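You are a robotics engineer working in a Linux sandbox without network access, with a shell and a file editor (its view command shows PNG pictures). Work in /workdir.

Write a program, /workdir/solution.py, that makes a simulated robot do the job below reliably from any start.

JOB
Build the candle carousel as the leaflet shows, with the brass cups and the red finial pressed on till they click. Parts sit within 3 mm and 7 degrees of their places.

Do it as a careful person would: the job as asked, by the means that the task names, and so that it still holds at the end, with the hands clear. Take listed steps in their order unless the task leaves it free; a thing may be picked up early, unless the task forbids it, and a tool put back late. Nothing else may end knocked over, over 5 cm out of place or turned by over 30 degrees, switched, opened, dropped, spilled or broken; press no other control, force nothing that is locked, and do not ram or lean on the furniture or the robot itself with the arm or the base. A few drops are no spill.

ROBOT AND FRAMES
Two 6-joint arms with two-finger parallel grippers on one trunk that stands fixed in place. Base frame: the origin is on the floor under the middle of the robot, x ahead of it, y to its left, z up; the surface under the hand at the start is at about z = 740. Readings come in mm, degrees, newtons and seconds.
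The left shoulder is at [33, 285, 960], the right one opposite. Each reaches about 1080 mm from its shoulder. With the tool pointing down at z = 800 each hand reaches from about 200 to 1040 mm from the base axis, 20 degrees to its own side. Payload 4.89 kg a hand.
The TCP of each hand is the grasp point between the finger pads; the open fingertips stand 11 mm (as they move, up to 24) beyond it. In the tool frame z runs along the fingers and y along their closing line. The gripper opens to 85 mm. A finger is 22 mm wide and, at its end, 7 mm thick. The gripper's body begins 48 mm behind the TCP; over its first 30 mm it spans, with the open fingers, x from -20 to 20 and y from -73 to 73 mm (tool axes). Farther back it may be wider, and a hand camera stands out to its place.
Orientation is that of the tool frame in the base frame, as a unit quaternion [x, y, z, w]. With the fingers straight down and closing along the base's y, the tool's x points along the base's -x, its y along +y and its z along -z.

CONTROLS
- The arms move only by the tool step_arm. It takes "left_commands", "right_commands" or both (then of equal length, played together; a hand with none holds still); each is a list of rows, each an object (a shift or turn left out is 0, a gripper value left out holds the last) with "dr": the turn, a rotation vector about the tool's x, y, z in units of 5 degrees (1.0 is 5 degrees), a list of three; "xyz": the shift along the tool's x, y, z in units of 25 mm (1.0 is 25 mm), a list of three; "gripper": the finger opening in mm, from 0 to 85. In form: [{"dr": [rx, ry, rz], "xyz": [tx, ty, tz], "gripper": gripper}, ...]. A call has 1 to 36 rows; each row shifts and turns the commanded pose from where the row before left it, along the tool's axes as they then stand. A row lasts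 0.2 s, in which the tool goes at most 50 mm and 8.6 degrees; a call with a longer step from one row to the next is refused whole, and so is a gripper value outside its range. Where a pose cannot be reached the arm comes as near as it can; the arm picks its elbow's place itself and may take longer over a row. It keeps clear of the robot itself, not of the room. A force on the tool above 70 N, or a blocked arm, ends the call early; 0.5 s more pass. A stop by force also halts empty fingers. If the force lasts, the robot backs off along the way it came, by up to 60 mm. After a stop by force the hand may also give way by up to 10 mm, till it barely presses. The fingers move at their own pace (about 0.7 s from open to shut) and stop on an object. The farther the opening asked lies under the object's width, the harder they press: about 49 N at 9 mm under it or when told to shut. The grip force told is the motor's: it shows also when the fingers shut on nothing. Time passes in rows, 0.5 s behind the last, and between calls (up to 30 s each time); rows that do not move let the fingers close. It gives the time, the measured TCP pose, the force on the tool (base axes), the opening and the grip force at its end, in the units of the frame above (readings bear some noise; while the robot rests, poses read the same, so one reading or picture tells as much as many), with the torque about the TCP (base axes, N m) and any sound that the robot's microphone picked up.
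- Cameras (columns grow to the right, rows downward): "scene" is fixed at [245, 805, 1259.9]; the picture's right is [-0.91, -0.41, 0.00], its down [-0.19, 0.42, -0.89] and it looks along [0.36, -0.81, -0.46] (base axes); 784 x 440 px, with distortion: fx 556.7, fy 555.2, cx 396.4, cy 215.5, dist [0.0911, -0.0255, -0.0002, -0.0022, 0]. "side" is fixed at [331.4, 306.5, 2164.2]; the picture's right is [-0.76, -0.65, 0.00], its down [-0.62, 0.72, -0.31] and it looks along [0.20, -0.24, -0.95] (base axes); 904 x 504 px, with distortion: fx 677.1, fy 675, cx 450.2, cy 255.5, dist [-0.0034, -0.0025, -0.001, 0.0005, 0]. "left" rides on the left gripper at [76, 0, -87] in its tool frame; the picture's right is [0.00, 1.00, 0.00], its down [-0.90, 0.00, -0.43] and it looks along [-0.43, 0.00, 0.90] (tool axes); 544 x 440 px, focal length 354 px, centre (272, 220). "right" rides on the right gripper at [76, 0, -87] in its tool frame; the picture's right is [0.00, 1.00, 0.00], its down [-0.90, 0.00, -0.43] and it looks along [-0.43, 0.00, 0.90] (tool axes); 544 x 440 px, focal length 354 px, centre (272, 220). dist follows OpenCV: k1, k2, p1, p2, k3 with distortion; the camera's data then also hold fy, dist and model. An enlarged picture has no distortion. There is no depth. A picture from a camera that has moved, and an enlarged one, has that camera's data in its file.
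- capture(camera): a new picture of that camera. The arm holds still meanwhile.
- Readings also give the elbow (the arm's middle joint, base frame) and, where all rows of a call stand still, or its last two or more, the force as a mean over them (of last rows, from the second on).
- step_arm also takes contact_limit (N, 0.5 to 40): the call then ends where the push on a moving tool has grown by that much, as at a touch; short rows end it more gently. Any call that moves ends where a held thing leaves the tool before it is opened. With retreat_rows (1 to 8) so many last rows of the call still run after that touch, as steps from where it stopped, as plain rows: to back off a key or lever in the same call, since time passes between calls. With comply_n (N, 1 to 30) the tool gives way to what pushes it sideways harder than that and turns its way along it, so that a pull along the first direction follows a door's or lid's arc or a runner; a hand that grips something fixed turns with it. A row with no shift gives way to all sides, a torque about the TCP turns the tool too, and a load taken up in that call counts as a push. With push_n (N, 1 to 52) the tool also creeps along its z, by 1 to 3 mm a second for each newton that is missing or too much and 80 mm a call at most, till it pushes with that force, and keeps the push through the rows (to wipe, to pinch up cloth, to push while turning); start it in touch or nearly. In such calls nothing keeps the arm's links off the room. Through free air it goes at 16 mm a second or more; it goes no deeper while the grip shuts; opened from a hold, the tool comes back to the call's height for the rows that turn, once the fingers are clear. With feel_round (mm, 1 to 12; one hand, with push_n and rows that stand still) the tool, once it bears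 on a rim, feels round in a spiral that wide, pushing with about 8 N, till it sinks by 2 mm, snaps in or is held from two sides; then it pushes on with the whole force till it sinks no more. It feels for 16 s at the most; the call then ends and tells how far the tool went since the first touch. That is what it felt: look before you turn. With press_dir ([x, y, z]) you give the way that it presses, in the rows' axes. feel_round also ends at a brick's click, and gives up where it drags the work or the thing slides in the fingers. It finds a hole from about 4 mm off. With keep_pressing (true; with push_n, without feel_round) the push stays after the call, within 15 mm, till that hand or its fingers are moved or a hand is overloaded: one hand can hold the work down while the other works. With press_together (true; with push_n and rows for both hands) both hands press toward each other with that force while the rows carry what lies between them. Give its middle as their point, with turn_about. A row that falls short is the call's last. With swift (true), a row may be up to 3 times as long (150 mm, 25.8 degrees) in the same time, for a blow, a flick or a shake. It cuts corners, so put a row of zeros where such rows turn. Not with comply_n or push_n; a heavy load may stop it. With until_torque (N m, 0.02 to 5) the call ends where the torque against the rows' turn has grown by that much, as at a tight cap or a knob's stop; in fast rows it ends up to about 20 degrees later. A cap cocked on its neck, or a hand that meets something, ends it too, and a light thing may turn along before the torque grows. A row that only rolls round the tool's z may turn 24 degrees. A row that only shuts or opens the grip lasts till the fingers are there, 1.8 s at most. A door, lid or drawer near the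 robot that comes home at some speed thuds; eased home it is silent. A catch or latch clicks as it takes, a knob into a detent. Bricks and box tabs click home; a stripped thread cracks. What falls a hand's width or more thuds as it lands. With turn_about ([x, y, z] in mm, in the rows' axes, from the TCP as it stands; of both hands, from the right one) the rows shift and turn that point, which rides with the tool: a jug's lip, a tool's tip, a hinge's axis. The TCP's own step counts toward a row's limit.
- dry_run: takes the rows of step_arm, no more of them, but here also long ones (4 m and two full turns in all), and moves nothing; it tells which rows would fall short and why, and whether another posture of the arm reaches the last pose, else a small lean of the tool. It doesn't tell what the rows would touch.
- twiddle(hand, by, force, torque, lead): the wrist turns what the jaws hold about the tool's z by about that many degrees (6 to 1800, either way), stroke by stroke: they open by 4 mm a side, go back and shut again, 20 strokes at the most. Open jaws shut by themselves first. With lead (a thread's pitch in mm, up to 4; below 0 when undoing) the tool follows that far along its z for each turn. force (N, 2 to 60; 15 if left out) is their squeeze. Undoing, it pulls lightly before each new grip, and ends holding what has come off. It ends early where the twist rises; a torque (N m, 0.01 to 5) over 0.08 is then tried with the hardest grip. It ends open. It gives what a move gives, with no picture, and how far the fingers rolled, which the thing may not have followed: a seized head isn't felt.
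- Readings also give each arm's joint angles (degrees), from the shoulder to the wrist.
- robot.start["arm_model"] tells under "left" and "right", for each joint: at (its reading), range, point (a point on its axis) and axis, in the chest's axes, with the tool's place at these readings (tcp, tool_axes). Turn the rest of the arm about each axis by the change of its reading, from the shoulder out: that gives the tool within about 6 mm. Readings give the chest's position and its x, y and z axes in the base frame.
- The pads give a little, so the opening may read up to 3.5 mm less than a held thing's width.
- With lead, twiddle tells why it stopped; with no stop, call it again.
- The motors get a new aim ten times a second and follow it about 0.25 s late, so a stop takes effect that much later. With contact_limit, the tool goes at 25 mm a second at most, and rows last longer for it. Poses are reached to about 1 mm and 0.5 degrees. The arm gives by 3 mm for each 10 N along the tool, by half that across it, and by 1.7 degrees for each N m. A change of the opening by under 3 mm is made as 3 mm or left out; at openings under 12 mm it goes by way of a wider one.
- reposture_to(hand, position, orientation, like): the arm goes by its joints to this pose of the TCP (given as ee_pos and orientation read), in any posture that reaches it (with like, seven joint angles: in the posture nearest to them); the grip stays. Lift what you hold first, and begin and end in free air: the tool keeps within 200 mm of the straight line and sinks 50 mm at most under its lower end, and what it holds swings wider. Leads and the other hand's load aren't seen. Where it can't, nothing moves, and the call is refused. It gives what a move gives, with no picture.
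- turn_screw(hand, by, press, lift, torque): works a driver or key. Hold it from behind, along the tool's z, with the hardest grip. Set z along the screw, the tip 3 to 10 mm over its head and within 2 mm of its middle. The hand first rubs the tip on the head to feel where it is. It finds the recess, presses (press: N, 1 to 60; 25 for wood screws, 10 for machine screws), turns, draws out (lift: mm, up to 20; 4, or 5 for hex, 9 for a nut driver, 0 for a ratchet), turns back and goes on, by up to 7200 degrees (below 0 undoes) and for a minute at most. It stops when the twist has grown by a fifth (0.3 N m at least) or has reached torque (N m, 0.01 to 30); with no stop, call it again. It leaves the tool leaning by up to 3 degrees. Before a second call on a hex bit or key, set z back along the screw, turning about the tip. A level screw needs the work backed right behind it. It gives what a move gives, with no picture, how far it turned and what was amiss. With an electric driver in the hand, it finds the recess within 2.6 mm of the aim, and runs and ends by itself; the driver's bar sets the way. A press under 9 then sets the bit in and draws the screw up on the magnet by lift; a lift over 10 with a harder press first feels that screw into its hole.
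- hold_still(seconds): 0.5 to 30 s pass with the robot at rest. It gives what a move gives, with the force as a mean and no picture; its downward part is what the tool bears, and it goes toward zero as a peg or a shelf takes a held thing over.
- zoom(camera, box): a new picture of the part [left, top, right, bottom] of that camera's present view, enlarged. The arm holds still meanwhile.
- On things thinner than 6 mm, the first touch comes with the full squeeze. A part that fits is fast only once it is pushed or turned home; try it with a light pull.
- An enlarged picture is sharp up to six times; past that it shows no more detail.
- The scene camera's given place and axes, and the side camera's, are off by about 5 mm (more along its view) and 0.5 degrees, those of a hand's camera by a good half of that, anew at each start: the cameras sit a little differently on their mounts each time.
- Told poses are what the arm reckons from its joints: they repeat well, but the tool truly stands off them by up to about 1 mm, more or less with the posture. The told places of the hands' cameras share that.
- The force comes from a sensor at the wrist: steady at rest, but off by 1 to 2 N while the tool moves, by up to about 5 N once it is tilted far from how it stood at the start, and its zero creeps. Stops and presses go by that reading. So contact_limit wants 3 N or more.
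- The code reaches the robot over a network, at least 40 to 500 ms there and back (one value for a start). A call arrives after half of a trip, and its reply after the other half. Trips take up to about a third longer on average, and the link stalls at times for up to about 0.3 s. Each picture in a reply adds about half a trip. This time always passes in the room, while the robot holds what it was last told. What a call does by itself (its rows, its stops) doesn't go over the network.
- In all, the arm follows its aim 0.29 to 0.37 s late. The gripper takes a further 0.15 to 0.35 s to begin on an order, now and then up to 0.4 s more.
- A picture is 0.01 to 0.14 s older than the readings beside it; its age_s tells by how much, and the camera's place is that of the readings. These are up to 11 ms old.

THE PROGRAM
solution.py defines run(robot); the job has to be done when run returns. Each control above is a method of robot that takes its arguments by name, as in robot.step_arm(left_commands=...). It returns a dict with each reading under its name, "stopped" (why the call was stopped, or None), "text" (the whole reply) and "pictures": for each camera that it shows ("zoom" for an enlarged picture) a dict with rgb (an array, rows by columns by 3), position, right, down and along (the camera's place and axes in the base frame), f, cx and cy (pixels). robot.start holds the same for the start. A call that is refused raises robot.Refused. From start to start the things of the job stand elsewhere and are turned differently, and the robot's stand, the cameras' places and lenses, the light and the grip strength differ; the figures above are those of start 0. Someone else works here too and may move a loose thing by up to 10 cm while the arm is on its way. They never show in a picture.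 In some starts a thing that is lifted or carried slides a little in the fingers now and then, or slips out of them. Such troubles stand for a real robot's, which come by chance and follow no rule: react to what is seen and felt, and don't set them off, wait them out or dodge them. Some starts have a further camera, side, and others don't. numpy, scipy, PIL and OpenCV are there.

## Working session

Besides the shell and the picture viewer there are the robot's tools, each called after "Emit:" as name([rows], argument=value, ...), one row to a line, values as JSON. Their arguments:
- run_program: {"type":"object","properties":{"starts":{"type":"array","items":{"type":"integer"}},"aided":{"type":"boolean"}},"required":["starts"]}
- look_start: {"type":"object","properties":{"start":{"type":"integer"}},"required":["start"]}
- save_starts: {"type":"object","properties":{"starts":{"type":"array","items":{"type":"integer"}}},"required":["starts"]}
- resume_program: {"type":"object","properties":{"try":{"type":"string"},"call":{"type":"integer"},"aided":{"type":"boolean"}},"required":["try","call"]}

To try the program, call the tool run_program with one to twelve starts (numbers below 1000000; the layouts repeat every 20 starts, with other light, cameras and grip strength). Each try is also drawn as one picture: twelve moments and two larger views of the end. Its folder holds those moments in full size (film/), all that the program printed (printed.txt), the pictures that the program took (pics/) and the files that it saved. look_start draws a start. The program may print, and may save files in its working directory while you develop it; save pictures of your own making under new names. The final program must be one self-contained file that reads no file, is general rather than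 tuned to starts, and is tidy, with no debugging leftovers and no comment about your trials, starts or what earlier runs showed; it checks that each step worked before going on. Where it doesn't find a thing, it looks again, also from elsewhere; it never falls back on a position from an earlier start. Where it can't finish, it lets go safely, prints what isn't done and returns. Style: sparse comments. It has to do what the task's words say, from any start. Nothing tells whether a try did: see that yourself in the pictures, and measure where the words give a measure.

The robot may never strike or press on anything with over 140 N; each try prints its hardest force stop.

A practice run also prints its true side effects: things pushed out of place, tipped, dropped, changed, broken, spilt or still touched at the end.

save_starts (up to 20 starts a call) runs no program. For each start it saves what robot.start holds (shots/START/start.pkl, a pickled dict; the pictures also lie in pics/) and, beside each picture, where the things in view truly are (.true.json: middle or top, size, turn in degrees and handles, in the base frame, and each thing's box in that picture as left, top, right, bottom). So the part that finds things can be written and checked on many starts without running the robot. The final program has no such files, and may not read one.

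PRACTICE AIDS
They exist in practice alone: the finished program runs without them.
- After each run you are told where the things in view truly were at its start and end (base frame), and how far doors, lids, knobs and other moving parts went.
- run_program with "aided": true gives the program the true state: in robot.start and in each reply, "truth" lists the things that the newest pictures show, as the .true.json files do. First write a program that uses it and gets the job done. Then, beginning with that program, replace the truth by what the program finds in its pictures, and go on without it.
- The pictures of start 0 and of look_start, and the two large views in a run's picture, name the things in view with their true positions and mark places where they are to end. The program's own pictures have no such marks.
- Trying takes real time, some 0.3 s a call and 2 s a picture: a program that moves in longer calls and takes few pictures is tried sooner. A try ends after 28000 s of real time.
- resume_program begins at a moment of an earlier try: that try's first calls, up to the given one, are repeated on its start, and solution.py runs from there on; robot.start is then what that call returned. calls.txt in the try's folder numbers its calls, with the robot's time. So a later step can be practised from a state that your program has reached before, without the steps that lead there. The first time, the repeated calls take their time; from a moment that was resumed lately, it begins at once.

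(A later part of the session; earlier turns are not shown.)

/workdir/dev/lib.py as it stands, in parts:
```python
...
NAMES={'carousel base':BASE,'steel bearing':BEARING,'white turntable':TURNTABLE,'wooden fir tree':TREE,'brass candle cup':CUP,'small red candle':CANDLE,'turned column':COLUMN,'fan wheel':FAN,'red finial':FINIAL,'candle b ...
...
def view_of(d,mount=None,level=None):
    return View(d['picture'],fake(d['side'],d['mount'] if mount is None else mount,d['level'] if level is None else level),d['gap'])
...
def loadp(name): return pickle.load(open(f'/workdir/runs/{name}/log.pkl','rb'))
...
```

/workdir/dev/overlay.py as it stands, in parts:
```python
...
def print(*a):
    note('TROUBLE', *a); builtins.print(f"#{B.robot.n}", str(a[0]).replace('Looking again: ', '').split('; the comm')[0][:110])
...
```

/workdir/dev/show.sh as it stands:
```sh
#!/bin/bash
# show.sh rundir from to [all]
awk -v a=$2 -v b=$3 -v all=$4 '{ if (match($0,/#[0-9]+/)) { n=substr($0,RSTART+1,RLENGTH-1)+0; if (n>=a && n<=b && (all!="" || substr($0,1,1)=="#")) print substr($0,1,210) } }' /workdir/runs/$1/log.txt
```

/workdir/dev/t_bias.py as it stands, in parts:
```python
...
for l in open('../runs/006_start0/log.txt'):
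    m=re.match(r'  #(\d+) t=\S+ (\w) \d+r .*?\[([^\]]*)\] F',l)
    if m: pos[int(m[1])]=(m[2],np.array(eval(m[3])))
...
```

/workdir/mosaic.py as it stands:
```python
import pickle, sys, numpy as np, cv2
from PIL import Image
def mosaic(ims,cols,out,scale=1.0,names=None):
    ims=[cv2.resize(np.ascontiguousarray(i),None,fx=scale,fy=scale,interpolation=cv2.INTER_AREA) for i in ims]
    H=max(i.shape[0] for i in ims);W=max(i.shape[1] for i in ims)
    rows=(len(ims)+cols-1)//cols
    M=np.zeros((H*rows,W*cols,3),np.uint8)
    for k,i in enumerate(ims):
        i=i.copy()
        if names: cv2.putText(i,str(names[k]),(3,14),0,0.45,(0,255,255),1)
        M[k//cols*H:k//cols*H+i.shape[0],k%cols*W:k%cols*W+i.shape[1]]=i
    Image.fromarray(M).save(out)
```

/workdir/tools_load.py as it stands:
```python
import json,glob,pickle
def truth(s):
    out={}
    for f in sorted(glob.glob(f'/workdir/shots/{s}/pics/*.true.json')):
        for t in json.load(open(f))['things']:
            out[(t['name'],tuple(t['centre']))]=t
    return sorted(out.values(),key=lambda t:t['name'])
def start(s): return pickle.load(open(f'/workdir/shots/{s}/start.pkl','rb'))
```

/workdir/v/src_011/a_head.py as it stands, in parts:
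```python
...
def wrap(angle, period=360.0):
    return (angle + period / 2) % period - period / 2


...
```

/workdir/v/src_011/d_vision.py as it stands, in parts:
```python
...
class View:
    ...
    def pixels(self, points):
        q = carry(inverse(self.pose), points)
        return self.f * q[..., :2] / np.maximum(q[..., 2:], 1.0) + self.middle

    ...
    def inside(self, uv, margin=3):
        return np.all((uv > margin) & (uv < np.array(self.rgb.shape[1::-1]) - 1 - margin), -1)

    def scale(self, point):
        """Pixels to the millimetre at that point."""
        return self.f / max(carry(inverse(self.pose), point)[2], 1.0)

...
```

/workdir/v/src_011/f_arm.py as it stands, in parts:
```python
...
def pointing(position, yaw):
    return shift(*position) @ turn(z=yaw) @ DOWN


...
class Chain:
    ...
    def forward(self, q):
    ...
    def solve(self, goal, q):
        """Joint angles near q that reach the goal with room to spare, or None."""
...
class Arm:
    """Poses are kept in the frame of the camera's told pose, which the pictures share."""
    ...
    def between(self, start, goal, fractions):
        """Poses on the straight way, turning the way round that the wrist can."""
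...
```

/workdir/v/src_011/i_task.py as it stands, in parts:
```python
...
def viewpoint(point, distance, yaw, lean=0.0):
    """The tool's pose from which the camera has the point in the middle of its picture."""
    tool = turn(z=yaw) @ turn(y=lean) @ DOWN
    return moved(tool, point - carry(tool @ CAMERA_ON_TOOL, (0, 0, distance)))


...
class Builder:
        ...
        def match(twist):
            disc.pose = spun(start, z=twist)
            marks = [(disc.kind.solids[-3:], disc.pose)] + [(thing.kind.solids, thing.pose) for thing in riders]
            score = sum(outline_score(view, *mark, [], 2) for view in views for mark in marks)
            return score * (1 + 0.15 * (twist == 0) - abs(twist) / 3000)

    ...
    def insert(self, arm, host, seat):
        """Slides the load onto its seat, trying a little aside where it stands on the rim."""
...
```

```bash
cd /workdir && dev/show.sh 011_start106 262 460 | grep -v find | cut -c1-170
```

```text
#262 TROUBLE Looking again: the left arm did not get there (TESTDROP tree from [444.  58. 142.])
#277 orient turntable 0
#277 fallen: wooden fir tree [263. 176.  12.] tilt 102 yaw 81.0 red finial [734. 338.  11.] tilt 88 yaw 172.0
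#277 take tree left lean=0 twist=66 gap=43.0
#280 inspect tree at [606.8 198.6  -0.1] x=[ 0.4 -0.5  0.  -0.  -0.  -0. ] s=0.91 n=292 | true-est [ 0.2  1.4 -0.4] tilt 0
#282 inspect tree at [606.8 198.6  -0.2] x=[ 0.   0.  -0.1 -0.  -0.  -0. ] s=0.90 n=571 | true-est [ 0.2  1.3 -0.3] tilt 0
#286 inspect tree at [607.3 199.1  -0.2] x=[ 0.5  0.5  0.  -0.   0.  -0. ] s=0.83 n=242 | true-est [0.7 0.9 0.7] tilt 0
#289 inspect base at [532.4  21.4  -0.3] x=[ 0.4 -0.1 -0.1  0.   0.   0.2] s=0.94 n=196 | true-est [ 0.5  1.6 -0.1] tilt 0
#290 inspect turntable at [532.2  21.   32.6] x=[-0.1 -0.6 -0.   0.  -0.   1. ] s=0.88 n=556 | true-est [0.8 1.  0.4] tilt 0
#291 hold tree x=[-0.2  0.   0.  -0.1] sd=[0.4 0.5 0.3 0. ] s=0.84/2 held=[ 0.4  0.2 31.8] 0 | true-est [ 1.1  1.  -0.1] tilt 0
#293 hold tree x=[-0.   0.1 -0.   0. ] sd=[0.2 0.2 0.2 0. ] s=0.88/2 held=[ 0.3  0.2 31.8] 0 | true-est [ 0.5  1.  -0.5] tilt 0
#297 press 8 off [ 0.4 -0.5 -0. ] -> [ 0.5 -0.6 -0.1] 
#300 inspect tree at [497.3  17.6  40.7] x=[ 1.  -0.5  0.   0.1 -0.2 -0. ] s=0.89 n=355 | true-est [ 0.7  1.4 -0.2] tilt 0
#300 take tree left lean=43 twist=81 gap=43.0
#302 inspect tree at [607.9 180.5  16.5] x=[-11.1 -13.8   6.8   0.5   0.    1.5] s=0.03 n=354 | true-est [ -59.4 -152.5   56.7] tilt 0
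#302 TROUBLE Looking again: the tree is not where it was
#317 orient turntable 0
#317 fallen: wooden fir tree [263. 176.  12.] tilt 102 yaw 81.0 red finial [734. 338.  11.] tilt 88 yaw 172.0
#317 take tree right lean=43 twist=92 gap=43.0
#320 inspect tree at [240.5 188.7  17.9] x=[1.9 0.6 0.7 0.2 0.3 0.3] s=0.88 n=398 | true-est [-1.2  0.2 -0.4] tilt 102
#322 inspect tree at [240.5 188.7  18.1] x=[-0.1 -0.   0.1  0.1  0.2 -0. ] s=0.85 n=764 | true-est [-1.1  0.2 -0.4] tilt 102
#326 inspect tree at [240.4 188.7  17.9] x=[-0.  -0.  -0.1 -0.3 -0.6 -0. ] s=0.88 n=338 | true-est [-1.1  0.2 -0.6] tilt 101
#327 set_down
#330 hold tree x=[0.5 0.1 0.1 0. ] sd=[0.3 0.5 0.2 0. ] s=0.87/2 held=[-13.    0.1  27.6] 57 | true-est [-0.7 -0.3  0.6] tilt 0
#333 take tree left lean=0 twist=4 gap=43.0
#337 inspect tree at [407.9 258.7   0.3] x=[-1.9 -1.4  0.8 -0.  -0.  -0. ] s=0.87 n=363 | true-est [ 0.1  1.4 -0.8] tilt 0
#339 inspect tree at [408.2 258.9  -0.6] x=[ 0.2  0.2 -0.8 -0.  -0.  -0. ] s=0.89 n=720 | true-est [-0.2  1.2  0.1] tilt 0
#343 inspect tree at [408.  259.6  -0.3] x=[-0.1  0.6  0.3 -0.   0.   0. ] s=0.84 n=364 | true-est [-0.   0.5  0.8] tilt 0
#346 TROUBLE Looking again: the left arm did not get there (TESTDROP tree from [492. 127. 142.])
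#361 orient turntable 0
#361 fallen: wooden fir tree [460. 217.  12.] tilt 102 yaw -160.0 red finial [734. 338.  11.] tilt 88 yaw 172.0
#361 take tree left lean=44 twist=66 gap=43.0
#364 inspect tree at [466.6 189.3  17.7] x=[ 0.3 -0.6  0.6 -0.2 -0.1  0.4] s=0.93 n=383 | true-est [ 0.5  1.7 -0.1] tilt 102
#366 inspect tree at [466.6 189.4  17.8] x=[ 0.   0.1  0.1 -0.  -0.   0. ] s=0.93 n=749 | true-est [ 0.5  1.7 -0.2] tilt 102
#370 inspect tree at [466.5 189.6  17.7] x=[-0.1  0.2 -0.1  0.1  0.  -0.3] s=0.87 n=340 | true-est [ 0.5  1.4 -0.1] tilt 102
#371 set_down
#373 hold tree x=[ 0.1  0.4 -0.  -0.3] sd=[0.2 0.2 0.1 0. ] s=0.86/2 held=[-13.8   0.   27.9] 58 | true-est [1.2 1.1 1.1] tilt 0
#376 take tree left lean=0 twist=3 gap=43.0
#378 inspect tree at [439.8 260.1   0.4] x=[ 0.1 -0.2  1.3  0.   0.   0. ] s=0.87 n=362 | true-est [ 0.3  0.8 -0.9] tilt 0
#380 inspect tree at [439.7 260.1   0.4] x=[-0.1 -0.  -0.   0.   0.   0. ] s=0.89 n=720 | true-est [ 0.4  0.9 -0.9] tilt 0
#384 inspect tree at [439.7 260.4  -0. ] x=[ 0.   0.4 -0.4  0.   0.   0. ] s=0.81 n=358 | true-est [0.4 0.5 0.5] tilt 0
#387 inspect base at [532.5  21.5  -0.3] x=[ 0.1  0.1 -0.   0.   0.  -0. ] s=0.94 n=168 | true-est [ 0.5  1.5 -0.1] tilt 0
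#388 inspect turntable at [533.   21.4  32.6] x=[ 0.7  0.3 -0.   0.  -0.   1. ] s=0.86 n=337 | true-est [-0.1  0.6  0.4] tilt 0
#389 hold tree x=[ 0.1  0.2  0.1 -0.3] sd=[0.4 0.5 0.3 0. ] s=0.82/2 held=[ 0.1  0.2 32.4] 0 | true-est [-0.2  1.2 -0.2] tilt 0
#391 hold tree x=[ 0.  -0.   0.1 -0. ] sd=[0.4 0.5 0.3 0. ] s=0.82/2 held=[ 0.2  0.2 32.4] 0 | true-est [0.7 1.4 0.6] tilt 0
#395 press 8 off [ 0.5 -0.1  0.1] -> [ 0.3  0.1 -0.3] 
#398 inspect tree at [553.9  -7.3  40.6] x=[-0.1  0.6  0.   0.  -0.1 -0. ] s=0.91 n=357 | true-est [ 0.1  1.3 -0.1] tilt 0
#398 take brass cup left lean=0 twist=4 gap=37.0
#400 inspect brass cup at [635.1 321.6  -0.1] x=[ 0.1 -0.1 -0.6  0.   0.   0. ] s=0.86 n=437 | true-est [-0.1  1.4  0.1] tilt 0
#402 inspect brass cup at [635.2 321.7  -0.4] x=[ 0.1  0.1 -0.4 -0.   0.  -0. ] s=0.87 n=869 | true-est [-0.2  1.3  0.4] tilt 0
#406 inspect brass cup at [635.1 322.   -0.3] x=[-0.1  0.3  0.1  0.   0.  -0. ] s=0.78 n=341 | true-est [-0.1  1.   0.3] tilt 0
#409 inspect base at [532.4  21.6  -0.4] x=[-0.1  0.2 -0.   0.  -0.  -0.2] s=0.94 n=137 | true-est [ 0.6  0.3 -0. ] tilt 0
#410 hold brass cup x=[-0.5  0.6 -0.7 -0.3] sd=[0.3 0.3 0.3 0. ] s=0.80/2 held=[ 0.   0.2 31.1] 0 | true-est [0.5 1.6 0.2] tilt 0
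#412 hold brass cup x=[ 0. -0.  0. -0.] sd=[0.1 0.2 0.2 0. ] s=0.77/2 held=[ 0.   0.1 31.1] 0 | true-est [0.1 1.  0.2] tilt 0
#416 press 8 off [ 0.4 -0.3  1.7] -> [ 0.4 -0.3  1.7] 
#422 press 55.0 off [ 0.4 -0.3  1.7] -> [-0.6  0.2 -2.2] snapped
#424 take brass cup left lean=0 twist=1 gap=37.0
#426 inspect brass cup at [750.4 104.1  -0.2] x=[ 0.4 -0.  -0.5  0.   0.   0. ] s=0.85 n=437 | true-est [0.6 0.9 0.2] tilt 0
#428 inspect brass cup at [750.5 104.2  -0.5] x=[ 0.2  0.1 -0.3  0.   0.  -0. ] s=0.87 n=870 | true-est [0.4 0.8 0.5] tilt 0
#432 inspect brass cup at [750.6 104.1  -0.4] x=[ 0.1 -0.   0.1 -0.   0.   0. ] s=0.77 n=298 | true-est [0.4 0.9 0.4] tilt 0
#435 inspect base at [531.8  21.7  -0.4] x=[-0.6  0.1 -0.  -0.  -0.   0.3] s=0.95 n=209 | true-est [ 0.1  1.2 -0. ] tilt 0
#436 hold brass cup x=[-0.6  0.2 -0.7 -0.1] sd=[0.2 0.3 0.3 0.1] s=0.82/2 held=[-0.5  0.1 32. ] 1 | true-est [-0.3  1.8  0.8] tilt 0
#438 hold brass cup x=[-0.  0. -0.  0.] sd=[0.2 0.2 0.2 0.1] s=0.80/2 held=[-0.5  0.1 32. ] 1 | true-est [0.2 1.5 0.5] tilt 1
#442 press 8 off [ 0.3 -0.6  1.1] -> [ 0.2 -0.8  1. ] 
#447 press 55.0 off [ 0.2 -0.8  1. ] -> [-0.1 -0.2 -2.3] snapped
#449 take brass cup left lean=0 twist=39 gap=37.0
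#451 inspect brass cup at [680.  184.9  -0.1] x=[ 0.2  0.1 -0.4 -0.   0.   0. ] s=0.87 n=437 | true-est [0.  1.1 0.1] tilt 0
#453 inspect brass cup at [679.8 184.6  -0.2] x=[-0.2 -0.4 -0.1  0.   0.   0. ] s=0.70 n=873 | true-est [0.2 1.4 0.2] tilt 0
#457 inspect brass cup at [680.1 184.6  -0.2] x=[0.4 0.  0.  0.  0.  0. ] s=0.80 n=337 | true-est [0.8 1.4 0.2] tilt 0
#460 TROUBLE Looking again: the left arm did not get there (TESTDROP brass cup from [679. 184. 123.])
```

```bash
cd /workdir && dev/show.sh 011_start109 139 156 all | grep -v find | cut -c1-210; grep -n "blocked" runs/011_start109/log.txt | cut -c1-400; echo; dev/show.sh 011_start107 395 476 | grep -v "find [^t]" | cut -c1-170
```

```text
  #139 t=504.0 l 3r  [414.7, 399.5, 1113.0] F [0.22, -0.48, -0.06] g 85.3 0.0  
  #140 t=509.2 l 21r  [504.7, -0.8, 1113.6] F [-0.08, 0.01, 0.11] g 85.3 0.0  
  #142 t=513.1 l 13r  [692.0, 26.0, 1113.5] F [-0.36, -0.58, -0.25] g 85.3 0.0  
  #144 t=517.8 l 16r  [734.1, 289.0, 1113.0] F [-0.32, -0.48, 0.38] g 85.3 0.1  
  #146 t=521.9 l 14r  [504.4, 288.8, 1113.0] F [0.32, -0.5, 0.0] g 85.3 0.1  
  #148 t=526.5 l 17r  [400.7, 558.9, 1080.1] F [0.35, -0.12, 0.2] g 85.3 0.1  
  #149 t=530.7 r 16r  [504.2, -329.6, 1113.2] F [-0.44, -0.75, 0.58] g 85.3 0.1  
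  #151 t=534.8 r 14r  [733.8, -329.1, 1113.1] F [-0.02, -0.8, 0.58] g 85.3 0.1  
#152 fallen: red finial [846. 239.  11.] tilt 88 yaw 3.0
#152 take turntable right lean=0 twist=2 gap=38.0
  #153 t=566.0 r 25r  [792.8, -545.5, 1111.9] F [0.4, -0.7, 0.4] g 38.2 0.0 stopped in row 11 (right hand): the arm was blocked (forearm on something outside); the commanded pose is now the measured one {'the r
#153 TROUBLE Looking again: the right arm did not get there (stopped in row 11 (right hand): the arm was blocked (forearm on something outside); the commanded pose is now the measured one)
  #154 t=567.5 r 3r  [792.8, -545.5, 1111.8] F [-0.14, -0.59, 0.51] g 38.2 0.0  {'hardest press of base, trunk or arm so far': '39 N', 'stops so far': 1}
  #155 t=573.7 r 22r  [524.2, -199.3, 1112.7] F [0.36, -0.79, 0.32] g 85.3 0.0  {'hardest press of base, trunk or arm so far': '39 N', 'stops so far': 1}
203:  #153 t=566.0 r 25r  [792.8, -545.5, 1111.9] F [0.4, -0.7, 0.4] g 38.2 0.0 stopped in row 11 (right hand): the arm was blocked (forearm on something outside); the commanded pose is now the measured one {'the right forearm leant on something, up to 66 N': '', 'hardest press of base, trunk or arm so far': '39 N', 'stops so far': 1}
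204:#153 TROUBLE Looking again: the right arm did not get there (stopped in row 11 (right hand): the arm was blocked (forearm on something outside); the commanded pose is now the measured one)

#396 inspect tree at [386.6  77.8  -1.6] x=[ 1.1  0.1 -2.2  0.   0.1  0. ] s=0.84 n=712 | true-est [-1.2  1.1  1.1] tilt 0
#400 inspect tree at [386.2  77.9  -0.8] x=[-0.5  0.1  0.7  0.   0.   0. ] s=0.77 n=330 | true-est [-0.7  1.   1.4] tilt 0
#403 inspect base at [597.8 -88.9  -0.3] x=[-0.9  0.3 -0.1 -0.   0.   0.5] s=0.92 n=168 | true-est [-0.8  0.9 -0.1] tilt 0
#404 inspect turntable at [597.8 -89.4  32.3] x=[ 0.6 -0.6 -0.1  0.   0.   2.5] s=0.84 n=367 | true-est [-0.9  0.4  0.7] tilt 0
#405 hold tree x=[-0.2  0.2  1.  -0.2] sd=[0.4 0.5 0.4 0. ] s=0.85/2 held=[ 2.  -0.2 30.3] 1 | true-est [-0.7  0.5  1. ] tilt 1
#407 hold tree x=[-0.3  0.3  1.  -0. ] sd=[0.4 0.5 0.4 0. ] s=0.83/2 held=[ 2.  -0.2 30.3] 1 | true-est [-0.5  1.1  0.9] tilt 1
#411 press 8 off [ 0.8 -0.1  6.9] -> [ 1.2 -0.1  6.7] 
#414 hold tree x=[-0.3  0.3  0.9 -0. ] sd=[0.4 0.5 0.4 0. ] s=0.83/2 held=[ 2.1 -0.3 30.2] 1 | true-est [-1.4  0.8  1.1] tilt 1
#418 press 8 off [-1.4  0.8  6.7] -> [-1.8  0.4  6.7] 
#421 hold tree x=[-0.3  0.3  0.8  0. ] sd=[0.4 0.5 0.3 0. ] s=0.85/2 held=[ 2.1 -0.3 30.2] 1 | true-est [-0.7  0.4  0.4] tilt 1
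#425 press 8 off [ 1.6 -0.7  6.8] -> [ 2.5 -0.5  6.7] 
#428 hold tree x=[-0.3  0.4  0.7  0. ] sd=[0.4 0.5 0.4 0. ] s=0.82/2 held=[ 2.2 -0.2 30.2] 1 | true-est [-1.   0.2  1.3] tilt 1
#432 press 8 off [1.  1.5 6.8] -> [1.5 1.5 6.8] 
#435 hold tree x=[-0.  -0.   0.1  0. ] sd=[0.2 0.2 0.2 0. ] s=0.84/2 held=[ 2.2 -0.2 30.1] 1 | true-est [-0.8  1.3  1.2] tilt 1
#439 press 8 off [-0.  -1.4  6.9] -> [-0.5 -1.8  6.9] 
#442 hold tree x=[-0.  -0.   0.1 -0. ] sd=[0.2 0.2 0.2 0. ] s=0.85/2 held=[ 2.3 -0.2 30.1] 1 | true-est [-1.4 -0.   0.9] tilt 0
#446 press 8 off [-3.1  1.3  6.5] -> [-3.3  1.6  6.6] 
#449 hold tree x=[-0.4  0.4  0.5 -0. ] sd=[0.4 0.5 0.3 0. ] s=0.84/2 held=[ 2.3 -0.3 30.1] 1 | true-est [-0.6  0.1  0.5] tilt 0
#453 press 8 off [ 3.6 -1.7  6.8] -> [ 4.1 -1.8  6.8] 
#454 TROUBLE Looking again: the tree does not go on
#456 set_down
#458 hold tree x=[-0.4  0.5  0.6 -0. ] sd=[0.4 0.5 0.4 0. ] s=0.83/2 held=[ 2.3 -0.3 30.1] 1 | true-est [-0.7  0.1  0.3] tilt 1
#474 orient turntable -8
#474 find tree 1/1 [0.74 [411  80   0] 0] next [0.40 [406  60  16] 101]
#474 fallen: red finial [734. -37.  11.] tilt 88 yaw -108.0
#474 take tree left lean=0 twist=2 gap=43.0
```

```bash
cd /workdir && dev/show.sh 011_start109 152 152 | cut -c1-200; cat > dev/t_hist.py <<'EOF'
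exec(open('/workdir/dev/lib.py').read())
L=loadp(sys.argv[1]); name=sys.argv[2]; a,b=int(sys.argv[3]),int(sys.argv[4]); last=None
for n,ts in L['truth']:
    if a<=n<=b:
        s=sorted((tuple(np.round(np.array(t['centre'])-[0,0,740]).astype(int).tolist()),t['tilt'],t['yaw']) for t in ts if name in t['name'])
        if s and s!=last: print(n,s)
        last=s or last
EOF
python3 dev/t_hist.py 011_start106 tree 396 476; dev/show.sh 011_start106 433 449 all | cut -c1-170
```

```text
#152 find leaflet 1/2 [0.85 [954 154   0] 0] next [0.70 [955 233   0] 0]
#152 find base 1/1 [0.81 [540 120  -1] 0] next
#152 find fan wheel 1/1 [0.94 [ 805 -161    0] 0] next
#152 find turntable 1/1 [0.29 [ 831 -548    0] 0] next [0.28 [ 861 -548    1] 0]
#152 find clock 1/1 [0.57 [674 593   0] 0] next [0.54 [670 572   0] 0]
#152 find candle block 1/1 [0.83 [ 595 -105   -1] 0] next
#152 find candle 3/3 [0.89 [ 603 -149    6] 0] [0.79 [ 594 -105    6] 0] [0.88 [585 -61   6] 0] next [0.64 [837 240   6] 0]
#152 find tree 3/3 [0.75 [673 336   0] 0] [0.79 [750 250   0] 0] [0.79 [889 169   0] 0] next
#152 find brass cup 3/3 [0.85 [906 396   0] 0] [0.85 [783 165   0] 0] [0.87 [857  67   0] 0] next [0.74 [844  65  17] 103]
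#152 find finial 1/1 [0.97 [862 239  10] 88] next
#152 find column 1/1 [0.87 [893 333   0] 0] next [0.50 [875 323  14] 91]
#152 find glass dome 0/1 next [0.25 [626 545   1] 0]
#152 fallen: red finial [846. 239.  11.] tilt 88 yaw 3.0
#152 take turntable right lean=0 twist=2 gap=38.0
396 [((497, 18, 68), 0, -179.0), ((547, 56, 68), 0, 71.0), ((554, -6, 68), 0, 180.0)]
415 [((497, 18, 68), 0, -179.0), ((547, 56, 68), 0, 71.0), ((555, -6, 68), 0, 180.0)]
419 [((493, 21, 71), 16, -139.0), ((535, 42, 70), 38, 87.0), ((556, -5, 68), 0, -176.0)]
420 [((493, 21, 71), 16, -139.0), ((535, 41, 70), 38, 87.0), ((556, -5, 68), 0, -176.0)]
422 [((492, 21, 71), 16, -139.0), ((534, 42, 70), 38, 86.0), ((555, -5, 68), 0, -176.0)]
447 [((491, 22, 71), 16, -138.0), ((534, 42, 70), 38, 86.0), ((555, -4, 68), 0, -175.0)]
  #433 t=1273.2 l 6r  [751.2, 105.2, 796.4] F [-0.8, 0.5, -0.8] g 20.5 46.2  
  #434 t=1279.7 l 24r  [524.5, 72.7, 894.4] F [-0.63, 0.4, -0.75] g 20.5 46.6  
#435 inspect base at [531.8  21.7  -0.4] x=[-0.6  0.1 -0.  -0.  -0.   0.3] s=0.95 n=209 | true-est [ 0.1  1.2 -0. ] tilt 0
#436 hold brass cup x=[-0.6  0.2 -0.7 -0.1] sd=[0.2 0.3 0.3 0.1] s=0.82/2 held=[-0.5  0.1 32. ] 1 | true-est [-0.3  1.8  0.8] tilt 0
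  #437 t=1283.8 l 13r  [487.0, 90.7, 810.8] F [-0.68, 1.09, -0.27] g 20.5 46.2  
#438 hold brass cup x=[-0.  0. -0.  0.] sd=[0.2 0.2 0.2 0.1] s=0.80/2 held=[-0.5  0.1 32. ] 1 | true-est [0.2 1.5 0.5] tilt 1
  #439 t=1287.6 l 14r {'contact_limit': 4} [487.2, 90.7, 793.9] F [-0.4, 0.0, 0.8] g 20.5 46.3 stopped in row 14 (left hand): TOUCH 
  #440 t=1289.2 l 4r  [487.3, 90.5, 793.7] F [-0.51, 0.36, 7.08] g 20.5 45.6  
  #441 t=1290.8 l 4r  [487.4, 90.7, 793.7] F [-0.95, -0.61, 9.7] g 20.5 45.9  
  #442 t=1292.0 l 2r  [487.1, 90.5, 793.8] F [2.2, 1.9, 1.0] g 20.5 46.4  
#442 press 8 off [ 0.3 -0.6  1.1] -> [ 0.2 -0.8  1. ] 
  #443 t=1293.5 l 4r  [487.4, 90.4, 793.7] F [-1.28, 1.55, 10.57] g 20.5 46.1  
  #444 t=1295.1 l 4r  [487.6, 90.5, 793.5] F [-2.22, 1.01, 20.21] g 20.5 46.1  
  #445 t=1296.7 l 4r  [487.8, 90.6, 792.1] F [-3.98, 2.03, 27.68] g 20.5 45.6  
  #446 t=1298.3 l 4r  [487.5, 90.6, 790.4] F [-2.96, 1.66, 30.01] g 20.5 45.0  {'heard': 'snap'}
  #447 t=1299.9 l 4r  [486.8, 91.1, 790.5] F [2.4, -2.3, -0.9] g 20.5 45.2  
#447 press 55.0 off [ 0.2 -0.8  1. ] -> [-0.1 -0.2 -2.3] snapped
  #448 t=1301.7 l 3r  [485.8, 91.8, 790.0] F [0.06, -0.03, 0.12] g 37.2 0.0  
  #449 t=1304.1 l 8r  [486.0, 91.3, 826.5] F [-0.56, 0.78, -0.41] g 37.2 0.1  
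#449 take brass cup left lean=0 twist=39 gap=37.0
```

View /workdir/runs/011_start109/film.png

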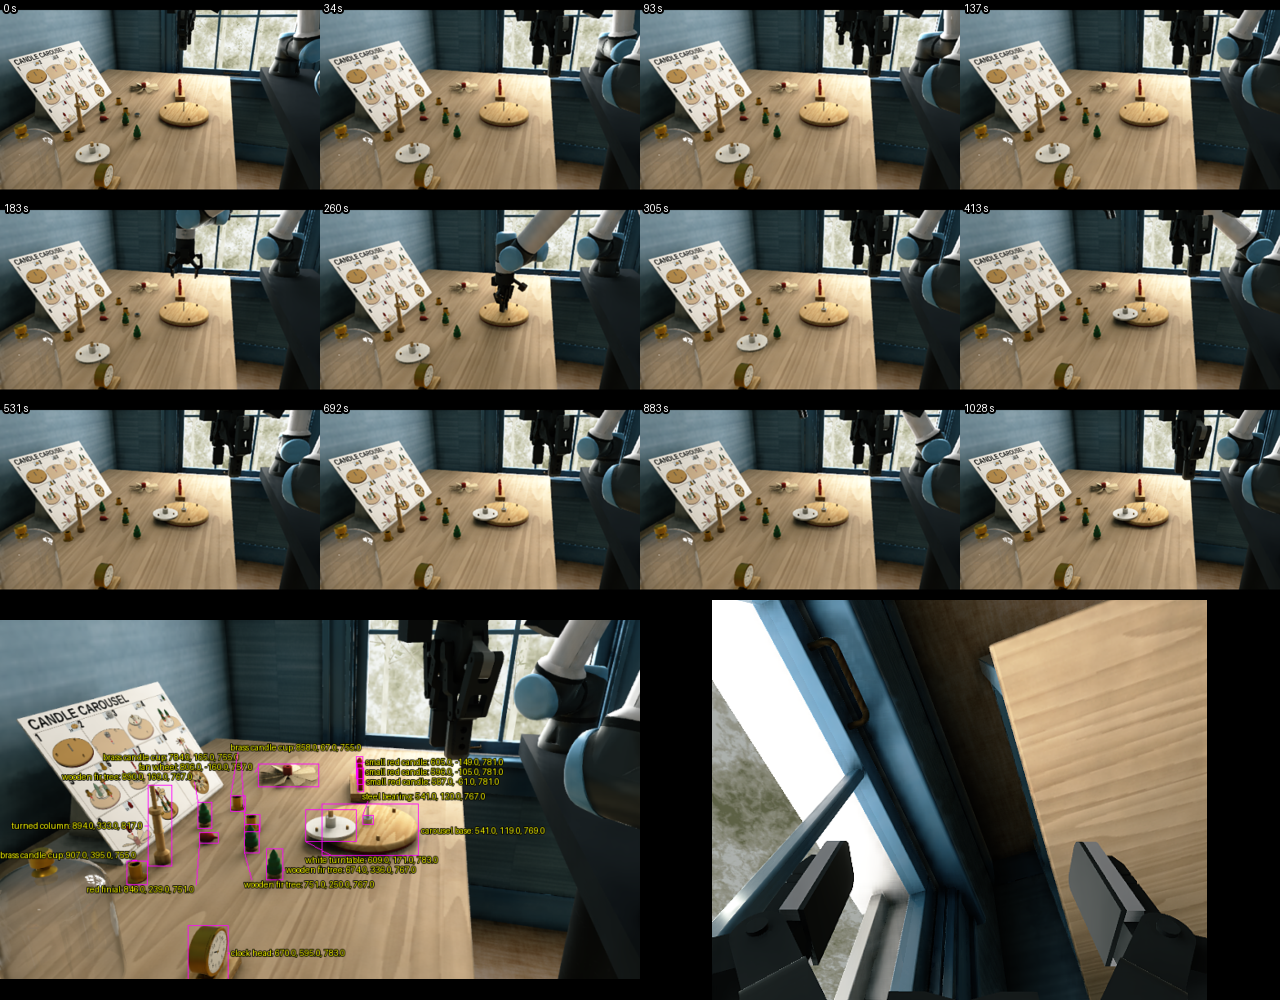

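```bash
cd /workdir && dev/show.sh 011_start106 408 424 all | cut -c1-170; python3 dev/t_hist.py 011_start106 turntable 396 476;  python3 dev/t_hist.py 011_start106 base 396 476; python3 dev/t_hist.py 011_start106 cup 396 430; ls runs/011_start106/ runs/011_start106/film | head -40; sed -n '411,424p' runs/011_start106/calls.txt | cut -c1-150
```

```text
  #408 t=1230.8 l 29r  [650.9, 9.8, 894.3] F [-1.05, 1.33, -0.68] g 20.8 45.6  
#409 inspect base at [532.4  21.6  -0.4] x=[-0.1  0.2 -0.   0.  -0.  -0.2] s=0.94 n=137 | true-est [ 0.6  0.3 -0. ] tilt 0
#410 hold brass cup x=[-0.5  0.6 -0.7 -0.3] sd=[0.3 0.3 0.3 0. ] s=0.80/2 held=[ 0.   0.2 31.1] 0 | true-est [0.5 1.6 0.2] tilt 0
  #411 t=1234.9 l 13r  [615.4, 27.4, 810.2] F [0.0, -0.03, -0.12] g 20.8 45.6  
#412 hold brass cup x=[ 0. -0.  0. -0.] sd=[0.1 0.2 0.2 0. ] s=0.77/2 held=[ 0.   0.1 31.1] 0 | true-est [0.1 1.  0.2] tilt 0
  #413 t=1238.7 l 14r {'contact_limit': 4} [615.1, 27.4, 793.6] F [-1.2, 0.8, 1.3] g 20.8 45.7 stopped in row 14 (left hand): TOUCH 
  #414 t=1240.2 l 4r  [615.1, 27.4, 793.5] F [-2.8, 1.92, 7.12] g 20.8 45.6  
  #415 t=1241.8 l 4r  [615.1, 27.4, 793.5] F [-3.39, 2.31, 9.62] g 20.8 45.9  
  #416 t=1242.8 l 1r  [615.1, 27.4, 793.6] F [-1.2, 1.0, 1.4] g 20.8 46.3  
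#416 press 8 off [ 0.4 -0.3  1.7] -> [ 0.4 -0.3  1.7] 
  #417 t=1244.4 l 4r  [615.1, 27.4, 793.5] F [-3.27, 2.18, 9.41] g 20.8 45.0  
  #418 t=1246.0 l 4r  [615.1, 27.5, 793.4] F [-3.72, 1.33, 17.58] g 20.8 45.8  
  #419 t=1247.5 l 4r  [615.1, 27.4, 793.2] F [-3.72, 3.71, 25.45] g 20.8 46.1  
  #420 t=1249.1 l 4r  [615.1, 27.3, 790.6] F [-2.3, 1.12, 27.41] g 20.8 46.2  
  #421 t=1250.7 l 4r  [614.9, 27.3, 789.7] F [-4.8, 2.48, 34.69] g 20.8 46.5  {'heard': 'snap'}
  #422 t=1252.5 l 5r  [614.1, 27.9, 789.7] F [2.6, -1.0, 0.1] g 20.8 46.0  
#422 press 55.0 off [ 0.4 -0.3  1.7] -> [-0.6  0.2 -2.2] snapped
  #423 t=1254.3 l 3r  [613.6, 28.8, 789.7] F [0.51, -0.16, 0.26] g 36.8 0.1  
  #424 t=1256.7 l 8r  [613.1, 28.9, 826.3] F [-0.88, 0.64, -0.48] g 36.8 0.1  
#424 take brass cup left lean=0 twist=1 gap=37.0
396 [((533, 23, 55), 0, 157.0)]
419 [((533, 22, 55), 0, 160.0)]
422 [((532, 23, 55), 0, 161.0)]
447 [((531, 23, 55), 0, 161.0)]
396 [((533, 22, 29), 0, -86.0)]
419 [((533, 22, 29), 0, -87.0)]
422 [((532, 23, 29), 0, -86.0)]
447 [((531, 23, 29), 0, -86.0)]
396 [((635, 323, 15), 0, 40.0), ((680, 186, 15), 0, 71.0), ((751, 105, 15), 0, 175.0)]
407 [((635, 322, 40), 0, 40.0), ((680, 186, 15), 0, 71.0), ((751, 105, 15), 0, 175.0)]
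408 [((651, 10, 138), 0, 14.0), ((680, 186, 15), 0, 71.0), ((751, 105, 15), 0, 175.0)]
411 [((615, 27, 54), 0, 14.0), ((680, 186, 15), 0, 71.0), ((751, 105, 15), 0, 175.0)]
413 [((615, 27, 37), 0, 14.0), ((680, 186, 15), 0, 71.0), ((751, 105, 15), 0, 175.0)]
421 [((615, 27, 36), 0, 14.0), ((680, 186, 15), 0, 71.0), ((751, 105, 15), 0, 175.0)]
422 [((614, 28, 36), 0, 14.0), ((680, 186, 15), 0, 71.0), ((751, 105, 15), 0, 175.0)]
runs/011_start106/:
calls.txt
film
film.png
log.pkl
log.txt
pics
printed.txt
solution.py

runs/011_start106/film:
00_0s.png
01_76s.png
02_117s.png
03_222s.png
04_322s.png
05_503s.png
06_732s.png
07_1041s.png
08_1390s.png
09_1748s.png
10_2076s.png
11_2279s.png
411 1234.9 s step_arm
412 1235.0 s zoom
413 1238.7 s step_arm
414 1240.2 s step_arm
415 1241.8 s step_arm
416 1242.8 s step_arm
417 1244.4 s step_arm
418 1246.0 s step_arm
419 1247.5 s step_arm
420 1249.1 s step_arm
421 1250.7 s step_arm
422 1252.5 s step_arm
423 1254.3 s step_arm
424 1256.7 s step_arm
```

```bash
cd /workdir && cat > dev/t_wall.py <<'EOF'
exec(open('/workdir/dev/lib.py').read())
for s in range(20):
    t=truth(s)
    ts=t if isinstance(t,list) else sum(t.values(),[])
    d={}
    for x in ts: d.setdefault(x['name'],set()).add(tuple(np.round(x['centre'][:2]).astype(int).tolist()))
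    print(s, {k:sorted(v) for k,v in d.items() if k in('carousel leaflet','clock head','clear dome','fan wheel','carousel base')}, [k for k in d if k not in NAMES])
EOF
python3 dev/t_wall.py; cat tools_load.py
```

```text
0 {'carousel base': [(523, 58)], 'fan wheel': [(793, -308)]} []
1 {'carousel base': [(595, -70)], 'clear dome': [(695, 430)], 'fan wheel': [(644, -344)]} []
2 {'carousel base': [(602, -47)], 'clock head': [(520, 445)], 'fan wheel': [(689, -283)]} []
3 {'carousel base': [(595, 20)], 'clock head': [(520, 495)], 'fan wheel': [(682, -230)]} []
4 {'carousel base': [(660, 4)], 'clear dome': [(795, 480)], 'fan wheel': [(772, -331)]} []
5 {'carousel base': [(640, 73)], 'fan wheel': [(727, -190)]} []
6 {'carousel base': [(576, 15)], 'clock head': [(520, 495)], 'fan wheel': [(701, -289)]} []
7 {'carousel base': [(595, -30)], 'clock head': [(520, 445)], 'fan wheel': [(524, -339)]} []
8 {'carousel base': [(598, -82)], 'fan wheel': [(641, -353)]} []
9 {'carousel base': [(541, 119)], 'fan wheel': [(806, -160)]} []
10 {'carousel base': [(695, 70)], 'fan wheel': [(717, -268)]} []
11 {'carousel base': [(578, 209)], 'fan wheel': [(739, -132)]} []
12 {'carousel base': [(485, 49)], 'clear dome': [(745, 480)], 'fan wheel': [(745, -368)]} []
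13 {'carousel base': [(645, 20)], 'clock head': [(570, 495)], 'fan wheel': [(744, -232)]} []
14 {'carousel base': [(595, 70)], 'clear dome': [(695, 580)], 'fan wheel': [(655, -229)]} []
15 {'carousel base': [(657, 74)], 'clock head': [(570, 545)], 'fan wheel': [(733, -178)]} []
16 {'carousel base': [(595, 70)], 'fan wheel': [(666, -287)]} []
17 {'carousel base': [(618, 61)], 'fan wheel': [(754, -288)]} []
18 {'carousel base': [(745, 20)], 'fan wheel': [(723, -277)]} []
19 {'carousel base': [(571, 67)], 'clear dome': [(695, 580)], 'fan wheel': [(610, -147)]} []
import json,glob,pickle
def truth(s):
    out={}
    for f in sorted(glob.glob(f'/workdir/shots/{s}/pics/*.true.json')):
        for t in json.load(open(f))['things']:
            out[(t['name'],tuple(t['centre']))]=t
    return sorted(out.values(),key=lambda t:t['name'])
def start(s): return pickle.load(open(f'/workdir/shots/{s}/start.pkl','rb'))
```

```bash
cd /workdir && cat > dev/t_crop.py <<'EOF'
exec(open('/workdir/dev/lib.py').read())
# t_crop.py run from to x y z size
L=loadp(sys.argv[1]); a,b=int(sys.argv[2]),int(sys.argv[3]); c=np.array(list(map(float,sys.argv[4:7]))); size=float(sys.argv[7]); ims=[]
for d in L['views']:
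    if a<=d['n']<=b:
        v=view_of(d); uv=v.pixels(c)
        if v.inside(uv):
            h=size*v.scale(c)/2; k=200/h
            im=cv2.warpAffine((255*(v.rgb/255.)**.8).astype(np.uint8),np.array([[k,0,200-k*uv[0]],[0,k,200-k*uv[1]]]),(400,400),flags=cv2.INTER_CUBIC)
            cv2.putText(im,str(d['n']),(5,20),0,.7,(255,255,0),2); ims.append(im)
ims=ims[:8]; n=min(4,len(ims))
ims+= [np.zeros_like(ims[0])]*(-len(ims)%n)
cv2.imwrite('/workdir/v/crop.png',np.vstack([np.hstack(ims[i:i+n]) for i in range(0,len(ims),n)])[...,::-1])
EOF
python3 dev/t_crop.py 011_start106 408 475 532 23 55 170
```

```text
(no output)
```

View /workdir/v/crop.png

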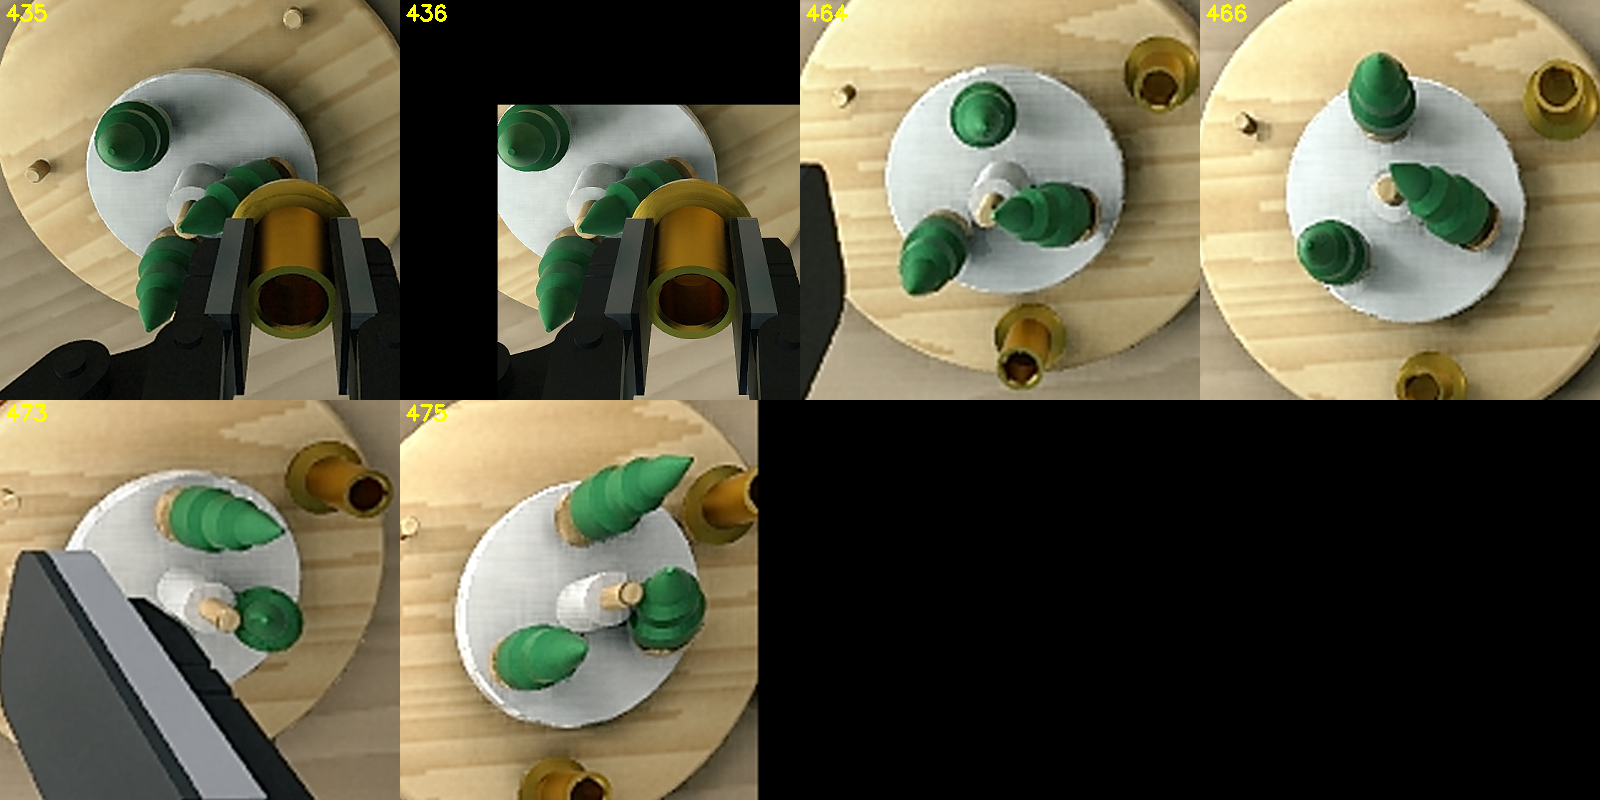

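```bash
cd /workdir && cat > dev/t_jolt.py <<'EOF'
exec(open('/workdir/dev/lib.py').read())
import re,os
for run in sys.argv[1:]:
    run=os.path.basename(run)
    try: L=loadp(run)
    except Exception: continue
    lines={int(m.group(1)):l.strip() for l in open(f'/workdir/runs/{run}/log.txt') if (m:=re.match(r'  #(\d+) t=',l))}
    prev=None; snaps=sum('snap' in l for l in lines.values())
    print('==',run,'snaps',snaps)
    for n,ts in L['truth']:
        tr=[t for t in ts if 'tree' in t['name'] and 64<t['centre'][2]-740<74]
        if len(tr)==3:
            if prev:
                ch=[]
                for t in tr:
                    p=min(prev[1],key=lambda p:np.linalg.norm(np.subtract(p['centre'],t['centre'])))
                    ch.append((round(float(np.linalg.norm(np.subtract(p['centre'],t['centre']))),1),round(wrap(t['yaw']-p['yaw'])),t['tilt']))
                if max(max(c[0]/3,abs(c[1])/4,c[2]/3) for c in ch)>1 and max(c[0] for c in ch)>0: print(prev[0],n,ch,lines.get(n,'')[:110])
            prev=n,tr
EOF
python3 dev/t_jolt.py runs/00[789]* runs/01* | cut -c1-200
```

```text
== 008_start0 snaps 4
== 009_start101 snaps 3
== 009_start102 snaps 3
153 154 [(4.2, 0, 0), (2.4, -2, 0), (2.2, -1, 0)] #154 t=443.4 l 4r  [620.3, -78.8, 814.6] F [-0.87, 0.48, 0.05] g 26.8
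== 009_start103 snaps 0
== 009_start104 snaps 3
194 195 [(4.0, 0, 0), (2.4, 0, 0), (2.0, 0, 0)] #195 t=554.8 l 4r  [676.4, -29.2, 814.5] F [0.81, 0.44, 0.48] g 26.9
== 010_start101 snaps 4
329 330 [(5.4, 0, 0), (2.4, -1, 0), (1.4, -2, 0)] #330 t=941.4 l 4r  [611.8, -101.1, 813.3] F [0.11, 1.07, 6.6] g 26.8 48.2
== 010_start102 snaps 4
338 339 [(1.4, 5, 0), (0.0, 0, 0), (0.0, 0, 0)] #339 t=889.9 l 17r {'contact_limit': 4} [600.2, -46.3, 944.3] F [-0.5, -0.4, 1.5] g 8.1 44.7 stopped in row 17
== 010_start103 snaps 4
== 010_start104 snaps 3
== 011_start105 snaps 2
== 011_start106 snaps 2
418 419 [(5.8, 40, 16), (18.5, 16, 38), (1.4, 4, 0)] #419 t=1247.5 l 4r  [615.1, 27.4, 793.2] F [-3.72, 3.71, 25.45] g 20.8 46.1
419 420 [(0.0, 0, 16), (1.0, 0, 38), (0.0, 0, 0)] #420 t=1249.1 l 4r  [615.1, 27.3, 790.6] F [-2.3, 1.12, 27.41] g 20.8 46.2
421 422 [(1.0, 0, 16), (1.4, -1, 38), (1.0, 0, 0)] #422 t=1252.5 l 5r  [614.1, 27.9, 789.7] F [2.6, -1.0, 0.1] g 20.8 46.0
446 447 [(1.4, 1, 16), (0.0, 0, 38), (1.0, 1, 0)] #447 t=1299.9 l 4r  [486.8, 91.1, 790.5] F [2.4, -2.3, -0.9] g 20.5 45.2
== 011_start107 snaps 3
== 011_start108 snaps 0
== 011_start109 snaps 0
== 011_start110 snaps 2
```

```bash
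cd /workdir && cat > dev/t_wall.py <<'EOF'
exec(open('/workdir/dev/lib.py').read())
st=start(9); arm=Arm(types.SimpleNamespace(start=st),'right')
def show(name,tool):
    s,q=arm.home
    for p in arm.between(s,tool,(.35,.7,1)): q=arm.chain.solve(p,q)
    j=arm.chain.forward(q)[1]; print(name,q.round(),j.round().tolist())
show('blocked',arm.between(viewpoint(np.r_[820,-260,0],485,0,15),pointing((792.8,-545.5,372),-5),[1])[0])
show('park',pointing((400,-560,340),-20))
show('park2',pointing((330,-440,340),-20))
show('fan far',pointing((641,-353,40),-20))
show('y-450',pointing((641,-450,40),-20))
print(st['right_elbow'])
EOF
python3 dev/t_wall.py; python3 - <<'EOF'
import sys; sys.path.insert(0,'/workdir')
import cv2,numpy as np,glob
fs=[f for s in (9,8,11,7) for f in glob.glob(f'/workdir/shots/{s}/pics/*side.png')]+[f for s in range(20) for f in glob.glob(f'/workdir/shots/{s}/pics/*side.png')]
print(fs[:8])
cv2.imwrite('/workdir/v/crop.png',np.vstack([cv2.imread(f) for f in fs[:2]]))
EOF
```

```text
blocked [-20.  35.  49.  83.  90. -15.] [[60.0, -420.0, 220.0], [108.0, -290.0, 220.0], [290.0, -496.0, 570.0], [655.0, -630.0, 614.0], [699.0, -511.0, 614.0], [793.0, -546.0, 514.0]]
park [-44. -20. 116.  95.  90. -24.] [[60.0, -420.0, 220.0], [156.0, -320.0, 220.0], [-42.0, -313.0, 619.0], [240.0, -583.0, 582.0], [328.0, -491.0, 582.0], [400.0, -560.0, 482.0]]
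park2 [-34. -37. 124.  87.  90. -14.] [[60.0, -420.0, 220.0], [137.0, -305.0, 220.0], [-148.0, -271.0, 559.0], [176.0, -490.0, 582.0], [247.0, -384.0, 582.0], [330.0, -440.0, 482.0]]
fan far [ -7.  31. 109. 140.  90.  13.] [[60.0, -420.0, 220.0], [76.0, -283.0, 220.0], [279.0, -438.0, 584.0], [527.0, -468.0, 282.0], [542.0, -341.0, 282.0], [641.0, -353.0, 182.0]]
y-450 [-16.  31. 110. 141.  90.   4.] [[60.0, -420.0, 220.0], [99.0, -287.0, 220.0], [271.0, -474.0, 585.0], [509.0, -544.0, 282.0], [545.0, -422.0, 282.0], [641.0, -450.0, 182.0]]
[137.0, -389.1, 1377.1]
['/workdir/shots/9/pics/000_side.png', '/workdir/shots/8/pics/000_side.png', '/workdir/shots/11/pics/000_side.png', '/workdir/shots/7/pics/000_side.png', '/workdir/shots/0/pics/000_side.png', '/workdir/shots/1/pics/000_side.png', '/workdir/shots/2/pics/000_side.png', '/workdir/shots/3/pics/000_side.png']
```

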